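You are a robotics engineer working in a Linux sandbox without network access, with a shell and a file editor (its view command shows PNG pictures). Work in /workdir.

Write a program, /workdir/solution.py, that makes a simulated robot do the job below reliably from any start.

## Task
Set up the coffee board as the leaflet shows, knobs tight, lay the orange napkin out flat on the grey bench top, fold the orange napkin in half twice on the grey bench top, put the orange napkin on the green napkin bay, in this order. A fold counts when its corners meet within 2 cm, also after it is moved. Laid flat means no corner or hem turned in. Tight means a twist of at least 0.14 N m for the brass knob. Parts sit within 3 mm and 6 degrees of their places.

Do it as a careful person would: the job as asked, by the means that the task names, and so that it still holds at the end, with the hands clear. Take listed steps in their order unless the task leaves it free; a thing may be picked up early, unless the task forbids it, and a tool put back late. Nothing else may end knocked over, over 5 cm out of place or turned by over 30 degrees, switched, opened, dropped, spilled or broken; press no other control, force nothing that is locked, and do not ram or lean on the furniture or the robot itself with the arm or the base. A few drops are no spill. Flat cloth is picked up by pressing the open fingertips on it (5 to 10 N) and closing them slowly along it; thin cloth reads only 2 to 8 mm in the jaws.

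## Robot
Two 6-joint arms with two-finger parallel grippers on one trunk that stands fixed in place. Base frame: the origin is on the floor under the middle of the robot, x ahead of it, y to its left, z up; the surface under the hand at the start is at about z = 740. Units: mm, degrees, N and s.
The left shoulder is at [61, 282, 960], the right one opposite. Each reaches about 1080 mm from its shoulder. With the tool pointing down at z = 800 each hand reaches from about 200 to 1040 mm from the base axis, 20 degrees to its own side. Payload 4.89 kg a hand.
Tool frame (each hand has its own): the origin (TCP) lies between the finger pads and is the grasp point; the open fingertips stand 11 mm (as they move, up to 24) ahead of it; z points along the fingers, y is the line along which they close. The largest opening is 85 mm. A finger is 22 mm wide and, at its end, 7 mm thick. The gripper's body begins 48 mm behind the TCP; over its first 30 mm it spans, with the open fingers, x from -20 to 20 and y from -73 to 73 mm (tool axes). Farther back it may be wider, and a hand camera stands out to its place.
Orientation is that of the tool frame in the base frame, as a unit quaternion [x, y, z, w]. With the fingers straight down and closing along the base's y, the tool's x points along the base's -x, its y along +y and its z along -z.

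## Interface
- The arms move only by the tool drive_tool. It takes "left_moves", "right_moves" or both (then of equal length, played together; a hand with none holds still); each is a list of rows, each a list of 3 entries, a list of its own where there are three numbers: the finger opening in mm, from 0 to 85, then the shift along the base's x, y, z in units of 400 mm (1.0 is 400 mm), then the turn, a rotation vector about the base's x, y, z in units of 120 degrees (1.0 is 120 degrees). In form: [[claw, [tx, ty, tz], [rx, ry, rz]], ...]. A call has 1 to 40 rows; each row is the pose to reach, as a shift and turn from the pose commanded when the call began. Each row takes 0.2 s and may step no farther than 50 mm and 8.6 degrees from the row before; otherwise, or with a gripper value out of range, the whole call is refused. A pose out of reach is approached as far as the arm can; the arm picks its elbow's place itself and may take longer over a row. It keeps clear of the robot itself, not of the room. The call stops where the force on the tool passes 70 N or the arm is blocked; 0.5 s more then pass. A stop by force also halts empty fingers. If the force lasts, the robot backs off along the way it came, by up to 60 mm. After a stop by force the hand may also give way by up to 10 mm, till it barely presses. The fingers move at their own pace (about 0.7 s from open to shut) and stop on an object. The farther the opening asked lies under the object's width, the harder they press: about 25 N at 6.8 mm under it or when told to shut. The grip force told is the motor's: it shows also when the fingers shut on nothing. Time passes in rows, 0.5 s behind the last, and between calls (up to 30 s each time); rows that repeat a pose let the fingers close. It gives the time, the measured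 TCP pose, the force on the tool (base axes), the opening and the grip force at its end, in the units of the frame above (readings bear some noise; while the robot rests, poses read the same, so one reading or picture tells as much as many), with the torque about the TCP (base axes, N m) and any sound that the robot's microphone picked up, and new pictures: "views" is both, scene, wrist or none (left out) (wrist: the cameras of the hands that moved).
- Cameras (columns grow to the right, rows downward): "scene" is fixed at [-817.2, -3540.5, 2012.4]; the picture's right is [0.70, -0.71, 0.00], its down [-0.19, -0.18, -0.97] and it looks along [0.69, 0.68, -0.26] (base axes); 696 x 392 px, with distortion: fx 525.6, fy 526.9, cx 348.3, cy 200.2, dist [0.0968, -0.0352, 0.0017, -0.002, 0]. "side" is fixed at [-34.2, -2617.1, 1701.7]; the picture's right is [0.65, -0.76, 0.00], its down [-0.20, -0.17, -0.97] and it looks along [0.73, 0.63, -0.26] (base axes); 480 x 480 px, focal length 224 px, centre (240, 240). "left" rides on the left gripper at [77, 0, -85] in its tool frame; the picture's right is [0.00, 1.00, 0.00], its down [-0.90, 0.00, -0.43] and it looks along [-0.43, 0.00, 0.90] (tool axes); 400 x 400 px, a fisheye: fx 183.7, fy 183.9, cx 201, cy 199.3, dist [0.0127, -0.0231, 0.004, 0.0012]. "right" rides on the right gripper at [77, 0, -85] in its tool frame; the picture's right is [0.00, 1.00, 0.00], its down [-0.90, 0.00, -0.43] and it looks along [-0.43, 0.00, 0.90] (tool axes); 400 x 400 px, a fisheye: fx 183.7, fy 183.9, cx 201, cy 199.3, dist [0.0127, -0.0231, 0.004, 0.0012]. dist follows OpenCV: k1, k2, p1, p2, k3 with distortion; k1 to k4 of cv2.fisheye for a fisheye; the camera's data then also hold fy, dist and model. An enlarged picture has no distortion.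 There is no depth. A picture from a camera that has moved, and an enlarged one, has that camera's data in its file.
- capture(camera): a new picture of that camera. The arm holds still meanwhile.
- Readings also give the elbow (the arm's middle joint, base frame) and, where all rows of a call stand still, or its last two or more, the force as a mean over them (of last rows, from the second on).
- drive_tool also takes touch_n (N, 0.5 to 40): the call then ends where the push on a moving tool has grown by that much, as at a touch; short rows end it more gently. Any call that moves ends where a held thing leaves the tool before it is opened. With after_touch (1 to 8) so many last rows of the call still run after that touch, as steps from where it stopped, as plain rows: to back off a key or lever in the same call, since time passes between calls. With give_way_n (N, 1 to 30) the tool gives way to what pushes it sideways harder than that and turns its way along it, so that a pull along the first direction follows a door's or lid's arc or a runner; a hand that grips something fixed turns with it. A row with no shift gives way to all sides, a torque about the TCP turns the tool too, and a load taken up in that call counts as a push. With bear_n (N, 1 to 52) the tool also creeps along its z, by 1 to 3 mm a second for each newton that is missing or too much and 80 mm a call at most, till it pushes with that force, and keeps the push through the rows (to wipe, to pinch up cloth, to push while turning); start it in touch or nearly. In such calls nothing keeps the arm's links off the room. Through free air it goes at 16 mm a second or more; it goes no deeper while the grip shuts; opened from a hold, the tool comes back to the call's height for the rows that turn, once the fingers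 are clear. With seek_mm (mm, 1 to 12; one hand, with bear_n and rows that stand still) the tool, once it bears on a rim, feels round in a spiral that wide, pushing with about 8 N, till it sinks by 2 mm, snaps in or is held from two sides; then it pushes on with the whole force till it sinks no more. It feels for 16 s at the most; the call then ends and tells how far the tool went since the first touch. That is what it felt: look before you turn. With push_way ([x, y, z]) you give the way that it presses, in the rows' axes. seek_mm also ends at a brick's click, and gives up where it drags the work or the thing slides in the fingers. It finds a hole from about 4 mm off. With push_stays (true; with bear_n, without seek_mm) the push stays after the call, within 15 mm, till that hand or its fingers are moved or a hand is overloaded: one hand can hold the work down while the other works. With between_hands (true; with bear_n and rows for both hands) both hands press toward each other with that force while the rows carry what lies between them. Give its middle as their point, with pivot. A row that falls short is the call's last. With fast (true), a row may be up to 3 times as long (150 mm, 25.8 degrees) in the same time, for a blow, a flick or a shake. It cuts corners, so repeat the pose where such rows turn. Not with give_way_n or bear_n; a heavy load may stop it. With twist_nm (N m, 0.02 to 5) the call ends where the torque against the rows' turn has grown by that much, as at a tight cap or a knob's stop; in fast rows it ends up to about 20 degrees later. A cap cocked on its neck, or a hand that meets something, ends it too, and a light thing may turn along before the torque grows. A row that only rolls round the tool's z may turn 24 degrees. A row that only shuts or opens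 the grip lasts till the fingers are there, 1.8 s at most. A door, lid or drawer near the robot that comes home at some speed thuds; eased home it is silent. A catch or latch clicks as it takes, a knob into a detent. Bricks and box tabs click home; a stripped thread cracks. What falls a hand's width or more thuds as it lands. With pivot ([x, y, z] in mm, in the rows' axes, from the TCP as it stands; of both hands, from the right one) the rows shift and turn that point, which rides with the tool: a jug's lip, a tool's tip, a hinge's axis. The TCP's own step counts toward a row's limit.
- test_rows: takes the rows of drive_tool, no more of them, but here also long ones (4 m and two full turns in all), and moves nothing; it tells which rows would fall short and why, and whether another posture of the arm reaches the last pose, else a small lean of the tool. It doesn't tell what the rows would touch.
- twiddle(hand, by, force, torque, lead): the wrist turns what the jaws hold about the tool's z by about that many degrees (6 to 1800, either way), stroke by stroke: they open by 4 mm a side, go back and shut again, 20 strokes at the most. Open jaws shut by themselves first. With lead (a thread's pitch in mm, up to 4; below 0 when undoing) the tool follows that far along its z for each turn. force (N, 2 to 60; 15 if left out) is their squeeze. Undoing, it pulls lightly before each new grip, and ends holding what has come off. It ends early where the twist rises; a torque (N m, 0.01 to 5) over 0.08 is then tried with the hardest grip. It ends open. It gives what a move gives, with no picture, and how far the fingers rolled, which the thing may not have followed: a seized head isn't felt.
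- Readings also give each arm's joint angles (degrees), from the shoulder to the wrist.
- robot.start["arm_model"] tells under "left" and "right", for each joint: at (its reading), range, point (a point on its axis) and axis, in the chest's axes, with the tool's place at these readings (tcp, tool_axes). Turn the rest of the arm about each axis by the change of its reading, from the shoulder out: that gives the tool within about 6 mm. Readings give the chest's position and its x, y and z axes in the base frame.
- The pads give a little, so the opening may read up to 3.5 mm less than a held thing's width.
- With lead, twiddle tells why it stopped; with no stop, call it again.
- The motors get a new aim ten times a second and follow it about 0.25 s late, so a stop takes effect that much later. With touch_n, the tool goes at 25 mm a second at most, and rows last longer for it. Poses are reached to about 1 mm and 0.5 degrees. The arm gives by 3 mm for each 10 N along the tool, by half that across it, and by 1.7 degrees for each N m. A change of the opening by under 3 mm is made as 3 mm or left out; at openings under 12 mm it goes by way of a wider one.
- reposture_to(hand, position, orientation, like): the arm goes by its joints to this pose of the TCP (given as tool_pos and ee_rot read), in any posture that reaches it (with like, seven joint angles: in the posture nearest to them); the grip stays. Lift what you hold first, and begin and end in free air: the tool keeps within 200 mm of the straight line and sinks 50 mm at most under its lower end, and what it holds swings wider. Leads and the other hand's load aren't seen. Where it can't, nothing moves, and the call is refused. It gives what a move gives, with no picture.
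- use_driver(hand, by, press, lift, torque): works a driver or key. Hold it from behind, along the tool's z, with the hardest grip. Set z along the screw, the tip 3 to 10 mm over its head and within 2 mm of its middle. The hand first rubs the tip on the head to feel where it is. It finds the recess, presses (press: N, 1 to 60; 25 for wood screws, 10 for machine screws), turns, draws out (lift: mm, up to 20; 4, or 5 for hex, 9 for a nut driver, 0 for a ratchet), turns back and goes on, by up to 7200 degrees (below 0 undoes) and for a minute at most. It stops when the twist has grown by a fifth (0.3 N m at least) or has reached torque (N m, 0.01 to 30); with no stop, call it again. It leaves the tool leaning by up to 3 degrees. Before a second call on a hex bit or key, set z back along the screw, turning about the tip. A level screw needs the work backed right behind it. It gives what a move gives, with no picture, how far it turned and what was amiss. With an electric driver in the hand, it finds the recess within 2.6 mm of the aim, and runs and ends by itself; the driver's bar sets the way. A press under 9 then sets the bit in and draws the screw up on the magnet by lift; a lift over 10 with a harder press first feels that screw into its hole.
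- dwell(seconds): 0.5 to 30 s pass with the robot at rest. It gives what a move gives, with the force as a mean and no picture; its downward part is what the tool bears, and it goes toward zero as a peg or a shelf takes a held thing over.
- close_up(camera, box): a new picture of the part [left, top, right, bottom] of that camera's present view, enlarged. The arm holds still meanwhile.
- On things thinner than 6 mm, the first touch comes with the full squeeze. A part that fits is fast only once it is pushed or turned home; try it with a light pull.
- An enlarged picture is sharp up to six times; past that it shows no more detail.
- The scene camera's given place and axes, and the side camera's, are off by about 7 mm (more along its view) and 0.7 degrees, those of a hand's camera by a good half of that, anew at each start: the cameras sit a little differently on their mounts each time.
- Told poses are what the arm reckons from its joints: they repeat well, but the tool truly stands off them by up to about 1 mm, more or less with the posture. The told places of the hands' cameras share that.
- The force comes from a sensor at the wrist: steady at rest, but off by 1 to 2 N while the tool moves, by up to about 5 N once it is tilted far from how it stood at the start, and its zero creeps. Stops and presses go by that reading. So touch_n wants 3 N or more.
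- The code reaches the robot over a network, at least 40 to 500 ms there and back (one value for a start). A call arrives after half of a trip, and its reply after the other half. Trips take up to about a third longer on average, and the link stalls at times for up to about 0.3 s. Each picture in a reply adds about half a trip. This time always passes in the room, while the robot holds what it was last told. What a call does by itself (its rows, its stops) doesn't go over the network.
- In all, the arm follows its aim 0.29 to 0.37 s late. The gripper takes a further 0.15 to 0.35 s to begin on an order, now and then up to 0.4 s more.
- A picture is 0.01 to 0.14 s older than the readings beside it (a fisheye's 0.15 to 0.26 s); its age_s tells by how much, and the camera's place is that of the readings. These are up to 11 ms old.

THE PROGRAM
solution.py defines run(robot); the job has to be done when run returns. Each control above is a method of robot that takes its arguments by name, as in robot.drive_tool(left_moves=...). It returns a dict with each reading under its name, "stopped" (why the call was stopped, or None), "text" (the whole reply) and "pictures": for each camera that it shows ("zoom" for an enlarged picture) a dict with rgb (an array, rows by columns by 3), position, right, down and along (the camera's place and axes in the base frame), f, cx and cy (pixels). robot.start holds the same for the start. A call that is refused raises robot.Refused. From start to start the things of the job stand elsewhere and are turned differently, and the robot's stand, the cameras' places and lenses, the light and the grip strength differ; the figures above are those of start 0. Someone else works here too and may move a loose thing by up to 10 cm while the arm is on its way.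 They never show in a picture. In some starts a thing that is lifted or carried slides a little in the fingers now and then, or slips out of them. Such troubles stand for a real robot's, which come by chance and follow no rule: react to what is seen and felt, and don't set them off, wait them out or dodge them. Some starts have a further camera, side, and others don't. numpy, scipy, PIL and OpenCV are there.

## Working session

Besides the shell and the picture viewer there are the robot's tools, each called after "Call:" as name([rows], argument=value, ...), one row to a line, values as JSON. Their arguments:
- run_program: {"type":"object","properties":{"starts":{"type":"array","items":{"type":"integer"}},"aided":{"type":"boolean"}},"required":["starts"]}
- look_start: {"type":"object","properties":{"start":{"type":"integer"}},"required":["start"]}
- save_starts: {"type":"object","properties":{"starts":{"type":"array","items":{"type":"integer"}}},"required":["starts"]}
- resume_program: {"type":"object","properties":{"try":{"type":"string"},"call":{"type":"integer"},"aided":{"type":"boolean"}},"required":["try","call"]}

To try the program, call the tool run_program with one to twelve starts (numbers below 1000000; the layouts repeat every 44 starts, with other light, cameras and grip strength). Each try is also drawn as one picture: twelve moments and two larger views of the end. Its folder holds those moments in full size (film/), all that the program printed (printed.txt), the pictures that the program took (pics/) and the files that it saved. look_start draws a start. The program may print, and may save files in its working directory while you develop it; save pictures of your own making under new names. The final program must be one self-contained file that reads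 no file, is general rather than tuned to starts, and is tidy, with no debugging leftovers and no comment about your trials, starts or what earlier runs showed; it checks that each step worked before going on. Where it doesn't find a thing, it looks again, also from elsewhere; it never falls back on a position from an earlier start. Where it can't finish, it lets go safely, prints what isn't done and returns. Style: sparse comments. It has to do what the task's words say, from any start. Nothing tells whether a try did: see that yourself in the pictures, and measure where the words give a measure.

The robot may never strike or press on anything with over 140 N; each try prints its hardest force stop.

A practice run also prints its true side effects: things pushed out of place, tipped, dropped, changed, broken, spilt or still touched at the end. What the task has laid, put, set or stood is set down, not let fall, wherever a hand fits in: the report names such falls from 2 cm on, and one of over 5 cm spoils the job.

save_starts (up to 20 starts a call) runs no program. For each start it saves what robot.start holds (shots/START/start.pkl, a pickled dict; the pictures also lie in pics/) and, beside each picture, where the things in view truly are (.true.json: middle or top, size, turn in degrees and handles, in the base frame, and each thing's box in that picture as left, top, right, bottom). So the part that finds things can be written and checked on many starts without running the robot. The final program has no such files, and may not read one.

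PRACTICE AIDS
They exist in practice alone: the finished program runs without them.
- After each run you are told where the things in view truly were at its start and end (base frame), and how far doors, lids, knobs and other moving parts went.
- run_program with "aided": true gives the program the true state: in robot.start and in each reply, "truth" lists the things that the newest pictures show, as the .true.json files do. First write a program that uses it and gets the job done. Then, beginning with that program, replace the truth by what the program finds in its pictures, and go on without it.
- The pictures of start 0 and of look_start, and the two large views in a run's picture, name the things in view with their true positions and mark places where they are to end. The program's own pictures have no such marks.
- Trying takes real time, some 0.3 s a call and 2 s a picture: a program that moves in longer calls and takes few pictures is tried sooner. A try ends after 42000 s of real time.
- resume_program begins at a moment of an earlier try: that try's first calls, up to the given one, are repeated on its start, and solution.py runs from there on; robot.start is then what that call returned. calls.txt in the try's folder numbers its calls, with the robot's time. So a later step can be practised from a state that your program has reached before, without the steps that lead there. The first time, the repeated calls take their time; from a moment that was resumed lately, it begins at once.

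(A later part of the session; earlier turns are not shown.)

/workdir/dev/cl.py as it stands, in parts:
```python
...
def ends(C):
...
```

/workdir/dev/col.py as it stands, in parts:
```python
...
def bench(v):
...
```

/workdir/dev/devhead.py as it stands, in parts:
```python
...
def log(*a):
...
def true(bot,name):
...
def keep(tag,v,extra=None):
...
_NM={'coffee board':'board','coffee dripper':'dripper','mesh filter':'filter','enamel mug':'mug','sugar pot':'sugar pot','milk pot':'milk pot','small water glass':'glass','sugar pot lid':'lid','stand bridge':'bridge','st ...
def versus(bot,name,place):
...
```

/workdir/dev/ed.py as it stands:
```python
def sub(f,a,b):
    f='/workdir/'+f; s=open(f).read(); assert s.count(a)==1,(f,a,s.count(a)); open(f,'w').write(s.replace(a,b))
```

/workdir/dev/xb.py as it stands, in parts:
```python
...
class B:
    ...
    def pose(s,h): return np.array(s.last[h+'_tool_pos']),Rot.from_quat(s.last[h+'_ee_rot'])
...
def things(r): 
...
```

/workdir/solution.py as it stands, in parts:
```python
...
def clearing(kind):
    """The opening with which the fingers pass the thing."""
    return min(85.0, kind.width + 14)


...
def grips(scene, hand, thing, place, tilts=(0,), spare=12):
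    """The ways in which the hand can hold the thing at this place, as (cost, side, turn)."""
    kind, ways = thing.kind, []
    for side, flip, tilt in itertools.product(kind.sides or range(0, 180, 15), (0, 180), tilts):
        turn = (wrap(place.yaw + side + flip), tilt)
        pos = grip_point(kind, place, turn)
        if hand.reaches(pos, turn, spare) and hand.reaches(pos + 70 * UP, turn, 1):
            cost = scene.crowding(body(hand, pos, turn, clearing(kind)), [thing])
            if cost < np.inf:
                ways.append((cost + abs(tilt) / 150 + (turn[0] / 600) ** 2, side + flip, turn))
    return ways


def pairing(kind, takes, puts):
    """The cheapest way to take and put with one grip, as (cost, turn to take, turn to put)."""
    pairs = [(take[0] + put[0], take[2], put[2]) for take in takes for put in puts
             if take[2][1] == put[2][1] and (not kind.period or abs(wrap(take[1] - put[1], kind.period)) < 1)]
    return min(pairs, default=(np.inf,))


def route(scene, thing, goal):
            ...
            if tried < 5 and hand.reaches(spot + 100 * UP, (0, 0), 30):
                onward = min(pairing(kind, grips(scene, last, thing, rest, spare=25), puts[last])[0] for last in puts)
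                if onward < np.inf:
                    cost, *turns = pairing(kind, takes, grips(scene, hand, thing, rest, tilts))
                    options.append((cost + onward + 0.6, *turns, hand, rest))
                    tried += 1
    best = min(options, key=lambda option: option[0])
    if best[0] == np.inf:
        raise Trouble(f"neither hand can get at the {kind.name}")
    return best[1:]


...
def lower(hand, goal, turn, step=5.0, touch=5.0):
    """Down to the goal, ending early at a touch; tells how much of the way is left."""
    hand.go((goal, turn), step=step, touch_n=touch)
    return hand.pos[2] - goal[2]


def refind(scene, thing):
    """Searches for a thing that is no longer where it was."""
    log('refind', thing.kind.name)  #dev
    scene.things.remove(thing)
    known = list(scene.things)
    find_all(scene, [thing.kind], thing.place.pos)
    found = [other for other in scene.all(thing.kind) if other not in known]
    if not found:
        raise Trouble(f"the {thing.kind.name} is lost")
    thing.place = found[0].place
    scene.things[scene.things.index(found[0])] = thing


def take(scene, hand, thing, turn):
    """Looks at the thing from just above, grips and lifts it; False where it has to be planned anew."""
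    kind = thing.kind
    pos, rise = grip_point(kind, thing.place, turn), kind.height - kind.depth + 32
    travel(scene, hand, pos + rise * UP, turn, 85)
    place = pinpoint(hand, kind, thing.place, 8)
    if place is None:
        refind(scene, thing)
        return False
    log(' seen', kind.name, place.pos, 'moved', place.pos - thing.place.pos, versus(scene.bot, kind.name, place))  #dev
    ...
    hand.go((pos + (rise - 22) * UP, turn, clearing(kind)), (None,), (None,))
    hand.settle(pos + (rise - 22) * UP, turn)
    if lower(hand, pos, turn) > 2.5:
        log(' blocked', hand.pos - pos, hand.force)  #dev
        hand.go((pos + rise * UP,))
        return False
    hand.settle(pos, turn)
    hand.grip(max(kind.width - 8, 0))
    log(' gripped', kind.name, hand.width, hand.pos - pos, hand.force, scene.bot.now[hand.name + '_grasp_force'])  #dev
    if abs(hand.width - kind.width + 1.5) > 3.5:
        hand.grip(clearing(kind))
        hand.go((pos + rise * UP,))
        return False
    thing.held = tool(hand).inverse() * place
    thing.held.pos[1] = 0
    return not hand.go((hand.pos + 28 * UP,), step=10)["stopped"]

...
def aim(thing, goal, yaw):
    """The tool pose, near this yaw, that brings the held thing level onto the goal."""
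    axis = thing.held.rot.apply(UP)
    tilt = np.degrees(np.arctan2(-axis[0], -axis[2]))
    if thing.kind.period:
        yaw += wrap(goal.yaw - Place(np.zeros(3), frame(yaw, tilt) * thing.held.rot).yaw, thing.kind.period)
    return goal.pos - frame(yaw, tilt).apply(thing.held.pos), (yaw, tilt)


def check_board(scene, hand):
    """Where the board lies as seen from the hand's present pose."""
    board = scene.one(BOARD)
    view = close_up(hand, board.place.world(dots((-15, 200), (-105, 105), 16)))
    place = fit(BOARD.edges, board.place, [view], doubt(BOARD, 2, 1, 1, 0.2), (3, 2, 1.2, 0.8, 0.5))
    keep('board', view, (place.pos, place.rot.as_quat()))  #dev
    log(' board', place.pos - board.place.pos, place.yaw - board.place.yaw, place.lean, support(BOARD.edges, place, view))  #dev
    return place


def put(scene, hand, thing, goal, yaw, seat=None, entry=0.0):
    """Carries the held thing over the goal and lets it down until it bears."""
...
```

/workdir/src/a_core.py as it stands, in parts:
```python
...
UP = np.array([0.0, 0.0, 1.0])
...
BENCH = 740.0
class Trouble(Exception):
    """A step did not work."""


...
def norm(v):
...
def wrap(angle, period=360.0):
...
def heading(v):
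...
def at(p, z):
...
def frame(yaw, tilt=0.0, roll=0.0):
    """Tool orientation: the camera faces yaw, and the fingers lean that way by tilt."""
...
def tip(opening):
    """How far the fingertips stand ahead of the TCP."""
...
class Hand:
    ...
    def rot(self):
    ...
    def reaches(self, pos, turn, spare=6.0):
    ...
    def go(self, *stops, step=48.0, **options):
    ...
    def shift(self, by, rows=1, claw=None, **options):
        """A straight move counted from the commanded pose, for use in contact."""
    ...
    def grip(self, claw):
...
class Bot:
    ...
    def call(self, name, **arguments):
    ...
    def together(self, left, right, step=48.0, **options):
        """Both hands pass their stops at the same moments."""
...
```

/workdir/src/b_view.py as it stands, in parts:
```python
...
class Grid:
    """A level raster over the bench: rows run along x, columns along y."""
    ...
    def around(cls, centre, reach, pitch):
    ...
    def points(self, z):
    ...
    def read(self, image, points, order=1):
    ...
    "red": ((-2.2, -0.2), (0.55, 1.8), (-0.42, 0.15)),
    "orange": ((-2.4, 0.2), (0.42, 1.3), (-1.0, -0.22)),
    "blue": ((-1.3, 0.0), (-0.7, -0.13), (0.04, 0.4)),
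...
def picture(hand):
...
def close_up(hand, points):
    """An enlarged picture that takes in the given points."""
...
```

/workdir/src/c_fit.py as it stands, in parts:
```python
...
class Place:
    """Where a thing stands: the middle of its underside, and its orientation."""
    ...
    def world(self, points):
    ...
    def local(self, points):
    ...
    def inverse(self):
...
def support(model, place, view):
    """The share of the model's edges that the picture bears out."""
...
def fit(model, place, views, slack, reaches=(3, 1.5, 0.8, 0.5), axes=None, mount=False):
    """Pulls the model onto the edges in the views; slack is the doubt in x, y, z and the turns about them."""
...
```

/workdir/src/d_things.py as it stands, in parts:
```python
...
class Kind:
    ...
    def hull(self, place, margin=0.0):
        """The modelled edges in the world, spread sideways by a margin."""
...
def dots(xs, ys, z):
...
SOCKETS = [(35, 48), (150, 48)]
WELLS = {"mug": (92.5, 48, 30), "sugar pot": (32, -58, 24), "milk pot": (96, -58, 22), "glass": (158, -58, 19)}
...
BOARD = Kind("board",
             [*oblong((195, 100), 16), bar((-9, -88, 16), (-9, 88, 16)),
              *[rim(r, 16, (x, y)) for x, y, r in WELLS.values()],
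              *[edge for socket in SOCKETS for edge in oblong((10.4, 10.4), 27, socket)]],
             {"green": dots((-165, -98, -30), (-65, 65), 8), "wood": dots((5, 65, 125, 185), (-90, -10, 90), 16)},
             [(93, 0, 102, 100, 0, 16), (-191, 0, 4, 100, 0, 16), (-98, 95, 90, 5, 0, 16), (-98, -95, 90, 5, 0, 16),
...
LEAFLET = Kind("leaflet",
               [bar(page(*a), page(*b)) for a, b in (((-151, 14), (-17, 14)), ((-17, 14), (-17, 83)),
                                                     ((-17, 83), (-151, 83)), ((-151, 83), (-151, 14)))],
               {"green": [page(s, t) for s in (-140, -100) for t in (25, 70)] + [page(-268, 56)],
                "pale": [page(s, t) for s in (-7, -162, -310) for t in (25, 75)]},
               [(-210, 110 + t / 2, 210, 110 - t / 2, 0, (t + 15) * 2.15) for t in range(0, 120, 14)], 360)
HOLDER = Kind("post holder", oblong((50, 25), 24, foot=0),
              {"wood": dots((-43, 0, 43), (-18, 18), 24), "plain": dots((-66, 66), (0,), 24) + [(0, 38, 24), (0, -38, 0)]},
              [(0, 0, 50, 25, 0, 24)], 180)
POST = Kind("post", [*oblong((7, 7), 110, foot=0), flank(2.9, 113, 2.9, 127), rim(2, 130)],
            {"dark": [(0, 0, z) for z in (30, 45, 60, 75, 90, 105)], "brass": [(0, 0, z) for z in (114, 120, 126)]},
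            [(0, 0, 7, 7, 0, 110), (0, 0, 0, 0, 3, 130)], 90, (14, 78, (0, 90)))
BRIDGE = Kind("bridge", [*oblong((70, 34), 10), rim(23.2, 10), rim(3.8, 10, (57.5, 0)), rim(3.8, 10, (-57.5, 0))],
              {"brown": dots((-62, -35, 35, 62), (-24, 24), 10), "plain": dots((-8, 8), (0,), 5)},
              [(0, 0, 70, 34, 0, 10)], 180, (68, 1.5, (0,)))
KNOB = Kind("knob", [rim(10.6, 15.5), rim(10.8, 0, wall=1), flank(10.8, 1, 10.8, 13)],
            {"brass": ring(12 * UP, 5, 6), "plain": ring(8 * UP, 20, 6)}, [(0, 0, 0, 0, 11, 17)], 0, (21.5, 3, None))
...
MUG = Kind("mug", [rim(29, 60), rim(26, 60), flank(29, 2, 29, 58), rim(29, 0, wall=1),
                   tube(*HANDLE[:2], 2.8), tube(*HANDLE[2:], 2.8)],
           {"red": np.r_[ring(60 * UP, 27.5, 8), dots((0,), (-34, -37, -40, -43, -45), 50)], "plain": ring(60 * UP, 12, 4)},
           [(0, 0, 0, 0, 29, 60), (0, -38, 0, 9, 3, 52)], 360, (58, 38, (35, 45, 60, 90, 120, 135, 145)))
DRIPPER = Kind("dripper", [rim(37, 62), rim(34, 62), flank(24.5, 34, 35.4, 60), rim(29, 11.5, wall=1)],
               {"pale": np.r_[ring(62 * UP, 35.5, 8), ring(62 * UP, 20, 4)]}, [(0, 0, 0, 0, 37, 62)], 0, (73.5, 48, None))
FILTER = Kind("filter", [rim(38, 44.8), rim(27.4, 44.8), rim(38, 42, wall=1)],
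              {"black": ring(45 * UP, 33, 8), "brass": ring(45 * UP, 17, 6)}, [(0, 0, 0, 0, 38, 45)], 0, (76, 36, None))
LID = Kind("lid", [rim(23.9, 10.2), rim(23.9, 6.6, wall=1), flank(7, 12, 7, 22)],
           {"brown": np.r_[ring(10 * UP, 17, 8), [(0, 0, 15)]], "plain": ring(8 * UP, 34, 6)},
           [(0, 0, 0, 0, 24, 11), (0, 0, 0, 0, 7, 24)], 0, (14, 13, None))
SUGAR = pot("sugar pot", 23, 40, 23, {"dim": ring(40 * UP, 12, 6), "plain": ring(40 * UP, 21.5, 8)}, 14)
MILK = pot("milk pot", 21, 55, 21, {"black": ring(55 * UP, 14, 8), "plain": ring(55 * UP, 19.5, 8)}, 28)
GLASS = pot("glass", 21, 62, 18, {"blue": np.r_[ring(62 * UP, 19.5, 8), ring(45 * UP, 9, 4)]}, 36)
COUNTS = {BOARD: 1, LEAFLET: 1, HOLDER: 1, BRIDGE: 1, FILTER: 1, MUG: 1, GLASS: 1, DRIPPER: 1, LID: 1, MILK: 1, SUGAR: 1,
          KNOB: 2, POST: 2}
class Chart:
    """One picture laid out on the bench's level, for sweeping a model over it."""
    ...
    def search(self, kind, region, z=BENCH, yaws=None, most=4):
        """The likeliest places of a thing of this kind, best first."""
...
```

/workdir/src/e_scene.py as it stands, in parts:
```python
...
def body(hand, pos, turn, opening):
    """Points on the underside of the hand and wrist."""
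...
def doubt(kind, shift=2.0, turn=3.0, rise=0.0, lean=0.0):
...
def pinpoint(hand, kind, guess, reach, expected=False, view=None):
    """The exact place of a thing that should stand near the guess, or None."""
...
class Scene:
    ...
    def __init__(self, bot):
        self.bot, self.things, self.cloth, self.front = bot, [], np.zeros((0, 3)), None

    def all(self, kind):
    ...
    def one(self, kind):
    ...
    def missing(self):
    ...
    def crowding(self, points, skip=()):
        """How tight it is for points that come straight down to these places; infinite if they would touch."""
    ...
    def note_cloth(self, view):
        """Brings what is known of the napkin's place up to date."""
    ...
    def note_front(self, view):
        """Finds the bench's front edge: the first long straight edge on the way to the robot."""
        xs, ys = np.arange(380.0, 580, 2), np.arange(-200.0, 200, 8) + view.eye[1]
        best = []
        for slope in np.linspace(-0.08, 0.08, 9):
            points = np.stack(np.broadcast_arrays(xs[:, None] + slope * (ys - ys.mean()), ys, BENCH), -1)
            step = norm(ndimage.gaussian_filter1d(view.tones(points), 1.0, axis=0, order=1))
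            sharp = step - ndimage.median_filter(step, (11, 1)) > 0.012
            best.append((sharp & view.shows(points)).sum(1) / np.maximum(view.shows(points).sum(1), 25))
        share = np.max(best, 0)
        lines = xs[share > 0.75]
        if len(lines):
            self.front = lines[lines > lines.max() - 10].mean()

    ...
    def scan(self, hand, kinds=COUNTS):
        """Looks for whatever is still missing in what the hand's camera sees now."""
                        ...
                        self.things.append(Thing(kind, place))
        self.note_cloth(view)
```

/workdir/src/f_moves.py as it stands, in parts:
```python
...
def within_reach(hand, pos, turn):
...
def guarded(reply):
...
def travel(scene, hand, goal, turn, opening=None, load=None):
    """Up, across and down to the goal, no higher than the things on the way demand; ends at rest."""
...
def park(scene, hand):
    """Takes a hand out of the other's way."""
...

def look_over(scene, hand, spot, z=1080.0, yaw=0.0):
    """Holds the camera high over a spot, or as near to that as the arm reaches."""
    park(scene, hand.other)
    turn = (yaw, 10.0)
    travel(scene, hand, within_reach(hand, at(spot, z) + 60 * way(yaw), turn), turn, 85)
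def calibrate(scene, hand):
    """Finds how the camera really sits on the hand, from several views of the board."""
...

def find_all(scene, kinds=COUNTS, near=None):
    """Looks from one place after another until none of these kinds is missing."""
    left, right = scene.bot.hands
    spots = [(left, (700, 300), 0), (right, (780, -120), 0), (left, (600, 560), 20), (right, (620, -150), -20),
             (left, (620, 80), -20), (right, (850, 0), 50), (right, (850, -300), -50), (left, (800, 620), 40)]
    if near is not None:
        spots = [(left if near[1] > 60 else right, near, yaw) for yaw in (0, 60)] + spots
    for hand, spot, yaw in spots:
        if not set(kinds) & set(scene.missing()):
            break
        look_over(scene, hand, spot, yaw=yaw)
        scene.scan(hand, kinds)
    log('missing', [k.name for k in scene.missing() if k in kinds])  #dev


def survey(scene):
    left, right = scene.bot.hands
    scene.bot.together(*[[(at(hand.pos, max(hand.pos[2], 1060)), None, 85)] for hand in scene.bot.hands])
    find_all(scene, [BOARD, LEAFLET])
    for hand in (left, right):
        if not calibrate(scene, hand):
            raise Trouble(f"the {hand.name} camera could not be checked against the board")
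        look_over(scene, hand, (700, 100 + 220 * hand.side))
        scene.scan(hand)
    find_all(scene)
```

View /workdir/dev/m.png

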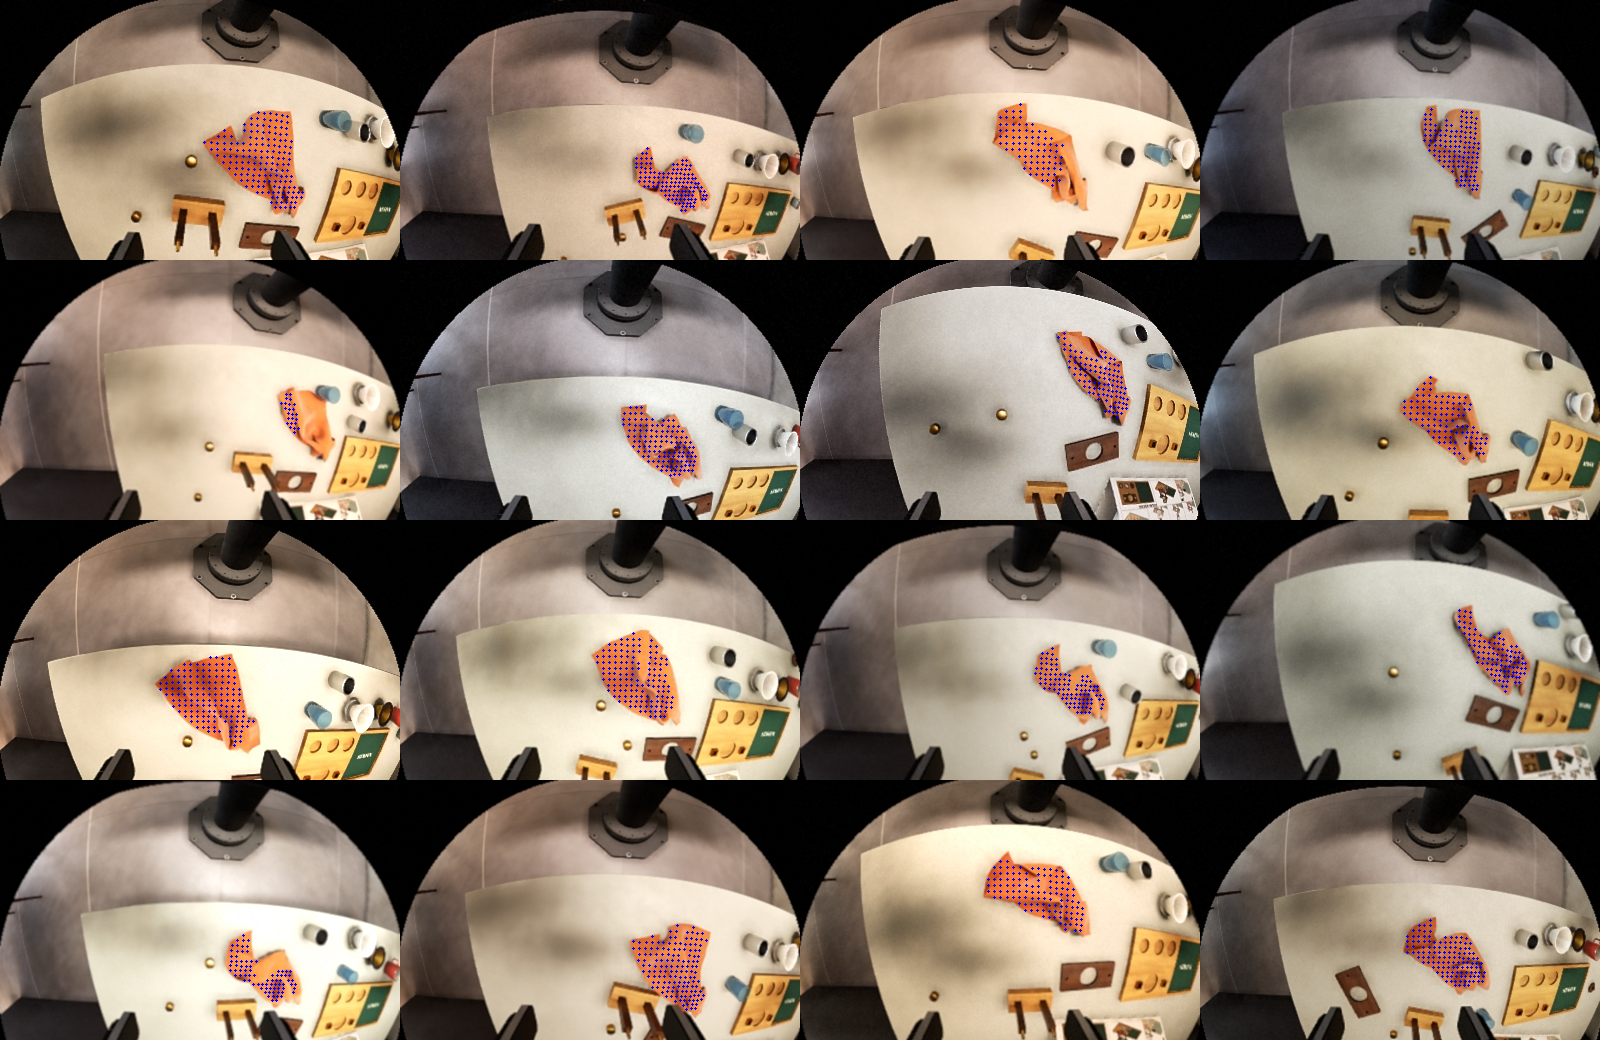

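```bash
cd /workdir; python3 - <<'E'
exec(open('/workdir/dev/ed.py').read())
sub('src/b_view.py','"orange": ((-2.4, 0.2), (0.42, 1.3), (-1.0, -0.22))','"orange": ((-2.4, 0.3), (0.27, 1.3), (-1.1, -0.2))')
sub('src/e_scene.py','''        self.bot, self.things, self.cloth, self.front = bot, [], np.zeros((0, 3)), None
''','''        self.bot, self.things, self.cloth, self.fronts = bot, [], np.zeros((0, 3)), []

    @property
    def front(self):
        if not self.fronts:
            raise Trouble("the bench's front edge was not found")
        return np.median(self.fronts)
''')
sub('src/e_scene.py','self.front = lines[lines > lines.max() - 10].mean()','self.fronts.append(lines[lines > lines.max() - 10].mean())')
sub('src/e_scene.py','''        self.note_cloth(view)
''','''        self.note_cloth(view)
        if hand.mount.any():
            self.note_front(view)
''')
sub('src/f_moves.py','''def look_over(scene, hand, spot, z=1080.0, yaw=0.0):''','''def look_over(scene, hand, spot, yaw=0.0, z=1080.0):''')
sub('src/f_moves.py','turn = (yaw, 10.0)','turn = (yaw, np.interp(spot[0], (600, 700), (0, 10)))')
s=open('/workdir/src/f_moves.py').read()
s=s[:s.index('def find_all')]+'''def find_all(scene, kinds=COUNTS, near=None):
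    """Looks from one place after another until none of these kinds is missing."""
    left, right = scene.bot.hands
    spots = [(left, (700, 300), 0), (right, (780, -120), 0), (left, (600, 560), 20), (right, (620, -150), -20),
             (left, (620, 80), -20), (right, (850, 0), 50), (right, (850, -300), -50), (left, (800, 620), 40),
             (left, (520, 300), 0), (left, (560, 720), 0), (right, (520, -50), 0)]
    if near is not None:
        spots = [(left if near[1] > 60 else right, near, yaw) for yaw in (0, 60)] + spots
    for hand, spot, yaw in spots:
        if not set(kinds) & set(scene.missing()):
            break
        look_over(scene, hand, spot, yaw)
        scene.scan(hand, kinds)
    log('missing', [k.name for k in scene.missing() if k in kinds])  #dev


def survey(scene):
    scene.bot.together(*[[(at(hand.pos, max(hand.pos[2], 1060)), None, 85)] for hand in scene.bot.hands])
    find_all(scene, [BOARD, LEAFLET])
    for hand, spots in zip(scene.bot.hands, ([(580, 200), (580, 500)], [(580, -60), (800, -120)])):
        if not any(calibrate(scene, hand) for _ in range(2)):
            raise Trouble(f"the {hand.name} camera could not be checked against the board")
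        for spot in spots:
            look_over(scene, hand, spot)
            scene.scan(hand, [kind for kind in COUNTS if hand.side < 0 or kind not in (HOLDER, POST, KNOB)])
    find_all(scene)


'''
open('/workdir/src/f_moves.py','w').write(s)
E
cat > src/g_board.py <<'E'
# ---------------------------------------------------------------- handling rigid parts

def clearing(kind):
    """The opening with which the fingers pass the thing."""
    return min(85.0, kind.width + 14)


def holds(hand, kind):
    return hand.claw < kind.width and abs(hand.width - kind.width + 1.0) < 3.5


def tool(hand):
    return Place(hand.pos, hand.rot)


def grip_point(kind, place, turn):
    inset = min(15.0, (kind.height - kind.depth) / 2)
    pos = place.world((kind.depth + inset) * UP) - frame(*turn).apply((tip(kind.width) - inset) * UP)
    lean = np.radians(abs(turn[1]))
    return at(pos, max(pos[2], BENCH + 1.5 + tip(kind.width) * np.cos(lean) + 11 * np.sin(lean)))


def grips(scene, hand, thing, place, tilts=(0,), spare=12):
    """The ways in which the hand can hold the thing at this place, as (cost, side, turn)."""
    kind, ways = thing.kind, []
    for side, flip, tilt in itertools.product(kind.sides or range(0, 180, 15), (0, 180), tilts):
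        turn = (wrap(place.yaw + side + flip), tilt)
        pos = grip_point(kind, place, turn)
        if hand.reaches(pos, turn, spare) and hand.reaches(pos + 70 * UP, turn, 1):
            cost = scene.crowding(body(hand, pos, turn, clearing(kind)), [thing])
            if cost < np.inf:
                ways.append((cost + abs(tilt) / 150 + (turn[0] / 600) ** 2, side + flip, turn))
    return ways


def pairing(kind, takes, puts):
    """The cheapest way to take and put with one grip, as (cost, turn to take, turn to put)."""
    pairs = [(take[0] + put[0], take[2], put[2]) for take in takes for put in puts
             if take[2][1] == put[2][1] and (not kind.period or abs(wrap(take[1] - put[1], kind.period)) < 1)]
    return min(pairs, default=(np.inf,))


def free_spots(scene, thing, hand):
    """Bare spots of the bench where the hand could stand the thing, the near and roomy first."""
    spots = Grid((scene.front + 60, -260), (880, 760), 20).points(BENCH).reshape(-1, 3)
    room = scene.room(spots, [thing]) - thing.kind.radius
    order = np.argsort(norm(spots - thing.place.pos) / 25 - np.minimum(room, 50))
    return [spots[k] for k in order if room[k] > 10 and hand.reaches(spots[k] + 100 * UP, (0, 0), 30)]


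def route(scene, thing, goal):
    """The grips, hand and place for the next leg; a thing beyond one hand's reach goes by a free spot on the bench."""
    kind, hands = thing.kind, scene.bot.hands
    puts = {hand: grips(scene, hand, thing, goal, spare=25) for hand in hands}
    options = [(*pairing(kind, grips(scene, hand, thing, thing.place), puts[hand]), hand, goal) for hand in hands]
    for hand in hands if min(option[0] for option in options) > 1.6 else ():
        takes = grips(scene, hand, thing, thing.place, (0, 15, -15, 30, -30, 42, -42))
        tilts, tried = {take[2][1] for take in sorted(takes)[:8]}, []
        for spot in free_spots(scene, thing, hand) if takes else ():
            rest = Place(spot, goal.yaw)
            if len(tried) < 5 and all(norm(spot - other) > 35 for other in tried):
                onward = min(pairing(kind, grips(scene, last, thing, rest, spare=25), puts[last])[0] for last in hands)
                if onward < np.inf:
                    cost, *turns = pairing(kind, takes, grips(scene, hand, thing, rest, tilts))
                    options.append((cost + onward + 0.6, *turns, hand, rest))
                    tried.append(spot)
    best = min(options, key=lambda option: option[0])
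    if best[0] == np.inf:
        raise Trouble(f"neither hand can get at the {kind.name}")
    return best[1:]


def lower(hand, goal, turn, step=5.0, touch=5.0):
    """Down to the goal, ending early at a touch; tells how much of the way is left."""
    reply = hand.go((goal, turn), step=step, touch_n=touch)
    if "left the tool" in (reply["stopped"] or ""):
        raise Trouble("the held thing slipped out")
    return hand.pos[2] - goal[2]


def refind(scene, thing):
    """Searches for a thing that is no longer where it was."""
    log('refind', thing.kind.name)  #dev
    scene.things.remove(thing)
    known = list(scene.things)
    find_all(scene, [thing.kind], thing.place.pos)
    found = [other for other in scene.all(thing.kind) if other not in known]
    scene.things = known + [thing]
    if not found:
        raise Lost(f"the {thing.kind.name} is not to be found upright on the bench")
    thing.place = found[0].place


def take(scene, hand, thing, turn):
    """Looks at the thing from just above, grips and lifts it; False where it has to be planned anew."""
    kind = thing.kind
    pos, rise = grip_point(kind, thing.place, turn), kind.height - kind.depth + 32
    travel(scene, hand, pos + rise * UP, turn, 85)
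    place = pinpoint(hand, kind, thing.place, 8, True)
    if place is None:
        refind(scene, thing)
        return False
    log(' seen', kind.name, place.pos, 'moved', place.pos - thing.place.pos, versus(scene.bot, kind.name, place))  #dev
    turned = wrap(place.yaw - thing.place.yaw) if kind.period else 0.0
    moved, thing.place = norm(place.pos - thing.place.pos), place
    if moved > 4 or abs(turned) > 8:
        return False
    turn = (turn[0] + turned, turn[1])
    pos = grip_point(kind, place, turn)
    guarded(hand.go((pos + (rise - 22) * UP, turn, clearing(kind)), (None,), (None,)))
    if lower(hand, pos, turn) < 2.5:
        hand.grip(max(kind.width - 8, 0))
    log(' gripped', kind.name, hand.width, hand.pos - pos, hand.force, scene.bot.now[hand.name + '_grasp_force'])  #dev
    if not holds(hand, kind):
        withdraw(hand, kind)
        return False
    thing.held = tool(hand).inverse() * place
    thing.held.pos[1] = 0
    guarded(hand.go((hand.pos + 28 * UP,), step=10))
    return True


def withdraw(hand, kind):
    hand.grip(clearing(kind))
    guarded(hand.go((hand.pos + (kind.height - kind.depth + 32) * UP,), (None, None, 85), (None,), (None,), step=20))


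def check_hold(hand, thing):
    """Measures how the thing sits in the fingers now, for it may have slid down in them."""
    kind, guess = thing.kind, tool(hand) * thing.held
    if not holds(hand, kind):
        raise Trouble(f"the {kind.name} slipped out")
    view = close_up(hand, np.r_[kind.hull(guess, 6), kind.hull(guess) - 12 * UP])
    slid = max(range(-2, 15), key=lambda by: support(kind.edges, Place(guess.pos - by * UP, guess.rot), view) - abs(by) / 150)
    places = [fit(kind.edges, Place(guess.pos - by * UP, guess.rot), [view], [1, 0.4, 1, 0, 1.5, 3 * (kind is MUG)],
                  (2, 1.2, 0.7, 0.5), tool(hand)) for by in {0, slid}]
    thing.place = max(places, key=lambda place: support(kind.edges, place, view))
    keep('held_' + kind.name.replace(' ', '_'), view, (thing.place.pos, thing.place.rot.as_quat()))  #dev
    log(' held', kind.name, hand.width, 'slid', slid, 'change', thing.place.pos - guess.pos, (thing.place.rot * guess.rot.inv()).as_rotvec(degrees=True), support(kind.edges, thing.place, view), versus(hand.bot, kind.name, thing.place))  #dev
    thing.held = tool(hand).inverse() * thing.place


def aim(thing, goal, yaw):
    """The tool pose, near this yaw, that brings the held thing level onto the goal."""
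    axis = thing.held.rot.apply(UP)
    tilt = np.degrees(np.arctan2(-axis[0], -axis[2]))
    if thing.kind.period:
        yaw += wrap(goal.yaw - Place(np.zeros(3), frame(yaw, tilt) * thing.held.rot).yaw, thing.kind.period)
    return goal.pos - frame(yaw, tilt).apply(thing.held.pos), (yaw, tilt)


def hover(scene, hand, thing, goal, yaw, height):
    pos, turn = aim(thing, goal, yaw)
    travel(scene, hand, pos + height * UP, turn, load=thing)
    check_hold(hand, thing)


def descend(hand, thing, goal, entry):
    """Lets the held thing down until it bears; tells how far above the goal it then stands."""
    pos, turn = aim(thing, goal, hand.turn[0])
    guarded(hand.go((pos + (entry + 5) * UP, turn), (None,), step=8, touch_n=6) | {"stopped": None})
    if abs(hand.pos[2] - pos[2] - entry - 5) < 2:
        lower(hand, pos - 5 * UP, turn, 1.5, 4)
    if hand.pos[2] - pos[2] > 2:
        check_hold(hand, thing)
    thing.place = tool(hand) * thing.held
    log(' down', thing.kind.name, thing.place.pos - goal.pos, hand.force, bool(hand.bot.now['stopped']))  #dev
    return thing.place.pos[2] - goal.pos[2]


def set_down(scene, hand, thing, rest, yaw):
    """Stands the held thing on a bare spot of the bench."""
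    for _ in range(4):
        hover(scene, hand, thing, rest, yaw, 40)
        scene.note_cloth(picture(hand))
        if scene.room(rest.pos, [thing]) > thing.kind.radius + 2:
            if descend(hand, thing, rest, 0) < 3:
                thing.place = Place(at(thing.place.pos, BENCH), thing.place.yaw)
                return withdraw(hand, thing.kind)
            scene.cloth = np.r_[scene.cloth, [rest.pos]]
        rest, yaw = next_spot(scene, hand, thing), hand.turn[0]
    raise Lost(f"there is no bare spot for the {thing.kind.name}")


def next_spot(scene, hand, thing):
    for spot in free_spots(scene, thing, hand):
        rest = Place(spot, thing.place.yaw)
        pos, turn = aim(thing, rest, hand.turn[0])
        if hand.reaches(pos, turn) and scene.crowding(body(hand, pos, turn, clearing(thing.kind)), [thing]) < 1:
            return rest
    raise Lost(f"there is no bare spot for the {thing.kind.name}")


def check_board(scene, hand):
    """Where the board lies as seen from the hand's present pose."""
    board = scene.one(BOARD)
    view = close_up(hand, board.place.world(dots((-15, 200), (-105, 105), 16)))
    place = fit(BOARD.edges, board.place, [view], doubt(BOARD, 2, 1, 1, 0.2), (3, 2, 1.2, 0.8, 0.5))
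    keep('board', view, (place.pos, place.rot.as_quat()))  #dev
    log(' board', place.pos - board.place.pos, place.yaw - board.place.yaw, place.lean, support(BOARD.edges, place, view))  #dev
    if support(BOARD.edges, place, view) < 0.35:
        return None
    return Place(at(place.pos, BENCH), place.yaw)


def insert(scene, hand, thing, seat, yaw, entry):
    """Carries the held thing over its seat and works it home; tells whether it went in."""
    for nudge in ((0, 0, 0), (0, 0, 0), (1.5, 1.5, 0), (-1.5, -1.5, 0)):
        hover(scene, hand, thing, scene.one(BOARD).place * seat, yaw, entry + 22)
        board, yaw = check_board(scene, hand), hand.turn[0]
        if board is None:
            return False
        goal = board * Place(seat.pos + nudge + FAULT(thing), seat.rot)
        left = descend(hand, thing, goal, entry)
        if left > 2:
            reply = hand.shift([0, 0, 0], 2, bear_n=9, seek_mm=3.5)
            check_hold(hand, thing)
            left = thing.place.pos[2] - goal.pos[2]
            log(' seek', left, reply['stopped'], hand.force)  #dev
        if left < 2:
            return True
    return False


def screw_down(hand):
    """Turns a knob that sits on its stud until it is tight."""
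    for _ in range(5):
        reply = hand.bot.call("twiddle", hand=hand.name, by=1800, force=20, torque=0.2, lead=1.0)
        hand.claw, hand.turn[0] = hand.width, heading(hand.rot.apply([-1, 0, 0]))
        log(' twiddle', reply['stopped'], reply.get('fingers rolled'), hand.pos, reply.get('sound'))  #dev
        if "torque asked for" in (reply["stopped"] or ""):
            return True
    return False


def sits_right(scene, hand, thing, goal):
    """Looks at a part that has been let go, if need be from two more sides."""
    kind = thing.kind
    thing.place = goal
    for swing in (0, 70, -140):
        if swing:
            turn = (hand.turn[0] + swing, 0)
            travel(scene, hand, within_reach(hand, goal.pos + (kind.height + 70) * UP, turn), turn, 85)
        place = pinpoint(hand, kind, goal, 5, True)
        if place is not None:
            log(' after', kind.name, place.pos - goal.pos, wrap(place.yaw - goal.yaw, kind.period or 1), versus(scene.bot, kind.name, goal))  #dev
            thing.place = place
            if norm(place.pos - goal.pos) < 2.6 and abs(wrap(place.yaw - goal.yaw, kind.period or 1)) < 5:
                return True
    return False


def install(scene, thing, seat, entry, final=None):
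    """Brings one part to its seat on the board; entry is how deep it goes in, final where a knob ends."""
    kind = thing.kind
    for _ in range(10):
        goal = scene.one(BOARD).place * seat
        taking, putting, hand, rest = route(scene, thing, goal)
        log('route', kind.name, hand.name, np.array(taking), np.array(putting), 'relay' if rest is not goal else '', rest.pos)  #dev
        try:
            park(scene, hand.other)
            if not take(scene, hand, thing, taking):
                continue
            if rest is not goal:
                set_down(scene, hand, thing, rest, putting[0])
            elif not insert(scene, hand, thing, seat, putting[0], entry):
                set_down(scene, hand, thing, next_spot(scene, hand, thing), hand.turn[0])
                recheck_board(scene, hand)
            else:
                tight = kind is not KNOB or screw_down(hand)
                withdraw(hand, kind)
                if sits_right(scene, hand, thing, scene.one(BOARD).place * (final or seat)) and tight:
                    thing.seat = final or seat
                    return
        except Trouble as trouble:
            log(' trouble', trouble, hand.width, hand.pos, [x for x in true(scene.bot, {v: k for k, v in _NM.items()}[kind.name])])  #dev
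            make_safe(scene, hand, thing)
    raise Lost(f"the {kind.name} could not be put in its place")


def make_safe(scene, hand, thing):
    """After a mishap: stands down what the hand still holds, and gets the hand clear."""
    hand.turn[0] = heading(hand.rot.apply([0, 1, 0])) - 90
    if thing.held is not None and holds(hand, thing.kind):
        thing.place = tool(hand) * thing.held
        set_down(scene, hand, thing, next_spot(scene, hand, thing), hand.turn[0])
    else:
        if hand.claw < thing.kind.width:
            thing.place = Place(at(hand.pos, thing.place.pos[2]), thing.place.yaw)
        withdraw(hand, thing.kind)


def recheck_board(scene, hand):
    """Finds the board anew, and moves its parts along with it."""
    board = scene.one(BOARD)
    look_over(scene, hand, board.place.pos - [60, 0, 0])
    chart = Chart(picture(hand), Grid.around(board.place.pos, 380, 2.0))
    _, guess = chart.search(BOARD, Grid.around(board.place.pos, 120, 3.0), yaws=board.place.yaw + np.arange(-12, 13, 3.0))[0]
    board.place = pinpoint(hand, BOARD, guess, 10, True) or board.place
    for thing in scene.things:
        if thing.seat is not None:
            thing.place = board.place * thing.seat


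def set_up_board(scene):
    """The leaflet's steps: posts, mug, bridge, knobs, dripper, filter, the three pots, the lid."""
    def seat(xy, z):
        return Place(at(xy, z))

    for post, socket in zip(sorted(scene.all(POST), key=lambda post: -post.place.pos[1]), SOCKETS):
        install(scene, post, seat(socket, 8), 19)
    install(scene, scene.one(MUG), seat(WELLS["mug"], 8), 8)
    install(scene, scene.one(BRIDGE), seat(WELLS["mug"], 118), 20)
    for knob, socket in zip(scene.all(KNOB), SOCKETS):
        install(scene, knob, seat(socket, 134.4), 4, seat(socket, 128))
    install(scene, scene.one(DRIPPER), seat(WELLS["mug"], 116.5), 12)
    install(scene, scene.one(FILTER), seat(WELLS["mug"], 136), 42)
    for kind in (SUGAR, MILK, GLASS):
        install(scene, scene.one(kind), seat(WELLS[kind.name], 8), 8)
    sugar = scene.one(BOARD).place.local(scene.one(SUGAR).place.pos)
    install(scene, scene.one(LID), seat(sugar, 41.7), 7)


E
python3 - <<'E'
exec(open('/workdir/dev/ed.py').read())
sub('src/a_core.py','''    """A step did not work."""
''','''    """A step did not work, but may if it is tried again."""


class Lost(Exception):
    """The job cannot be finished."""
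''')
sub('src/g_board.py','''    guarded(hand.go((pos + (entry + 5) * UP, turn), (None,), step=8, touch_n=6) | {"stopped": None})
    if abs(hand.pos[2] - pos[2] - entry - 5) < 2:
        lower''','''    hand.go((at(pos, hand.pos[2]), turn))
    if lower(hand, pos + (entry + 5) * UP, turn) < 2:
        lower''')
E
cat >> dev/devhead.py <<'E'
def FAULT(thing): return np.zeros(3)
E
cat > dev/s1.py <<'E'
import traceback
def run(robot):
    b=Bot(robot); sc=Scene(b)
    try:
        survey(sc)
        log('front',sc.fronts,'t',b.now['time'])
        set_up_board(sc)
        log('BOARD DONE',b.now['time'])
        h=sc.one(HOLDER); R=b.right; park(sc,b.left)
        ys=[y for y in (wrap(h.place.yaw),wrap(h.place.yaw+180)) if R.reaches(at(h.place.pos,770),(y,0))]
        if ys:
            turn=(min(ys,key=abs),0); travel(sc,R,at(h.place.pos,830),turn,85); p=pinpoint(R,HOLDER,h.place,8,True)
            lower(R,at(p.pos,768),turn); R.grip(42); log('holder',R.width,R.force); R.go((R.pos+10*UP,),step=2,touch_n=12); log('holder lift',R.pos,R.force,b.now['stopped'])
            R.go((at(p.pos,767),),step=2,touch_n=12); log(R.pos,R.force); R.grip(70); R.go((R.pos+80*UP,))
    except Exception as e: log('TROUBLE',traceback.format_exc())
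E
dev/mk.sh dev/s1.py
```

```text
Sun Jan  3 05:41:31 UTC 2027
```

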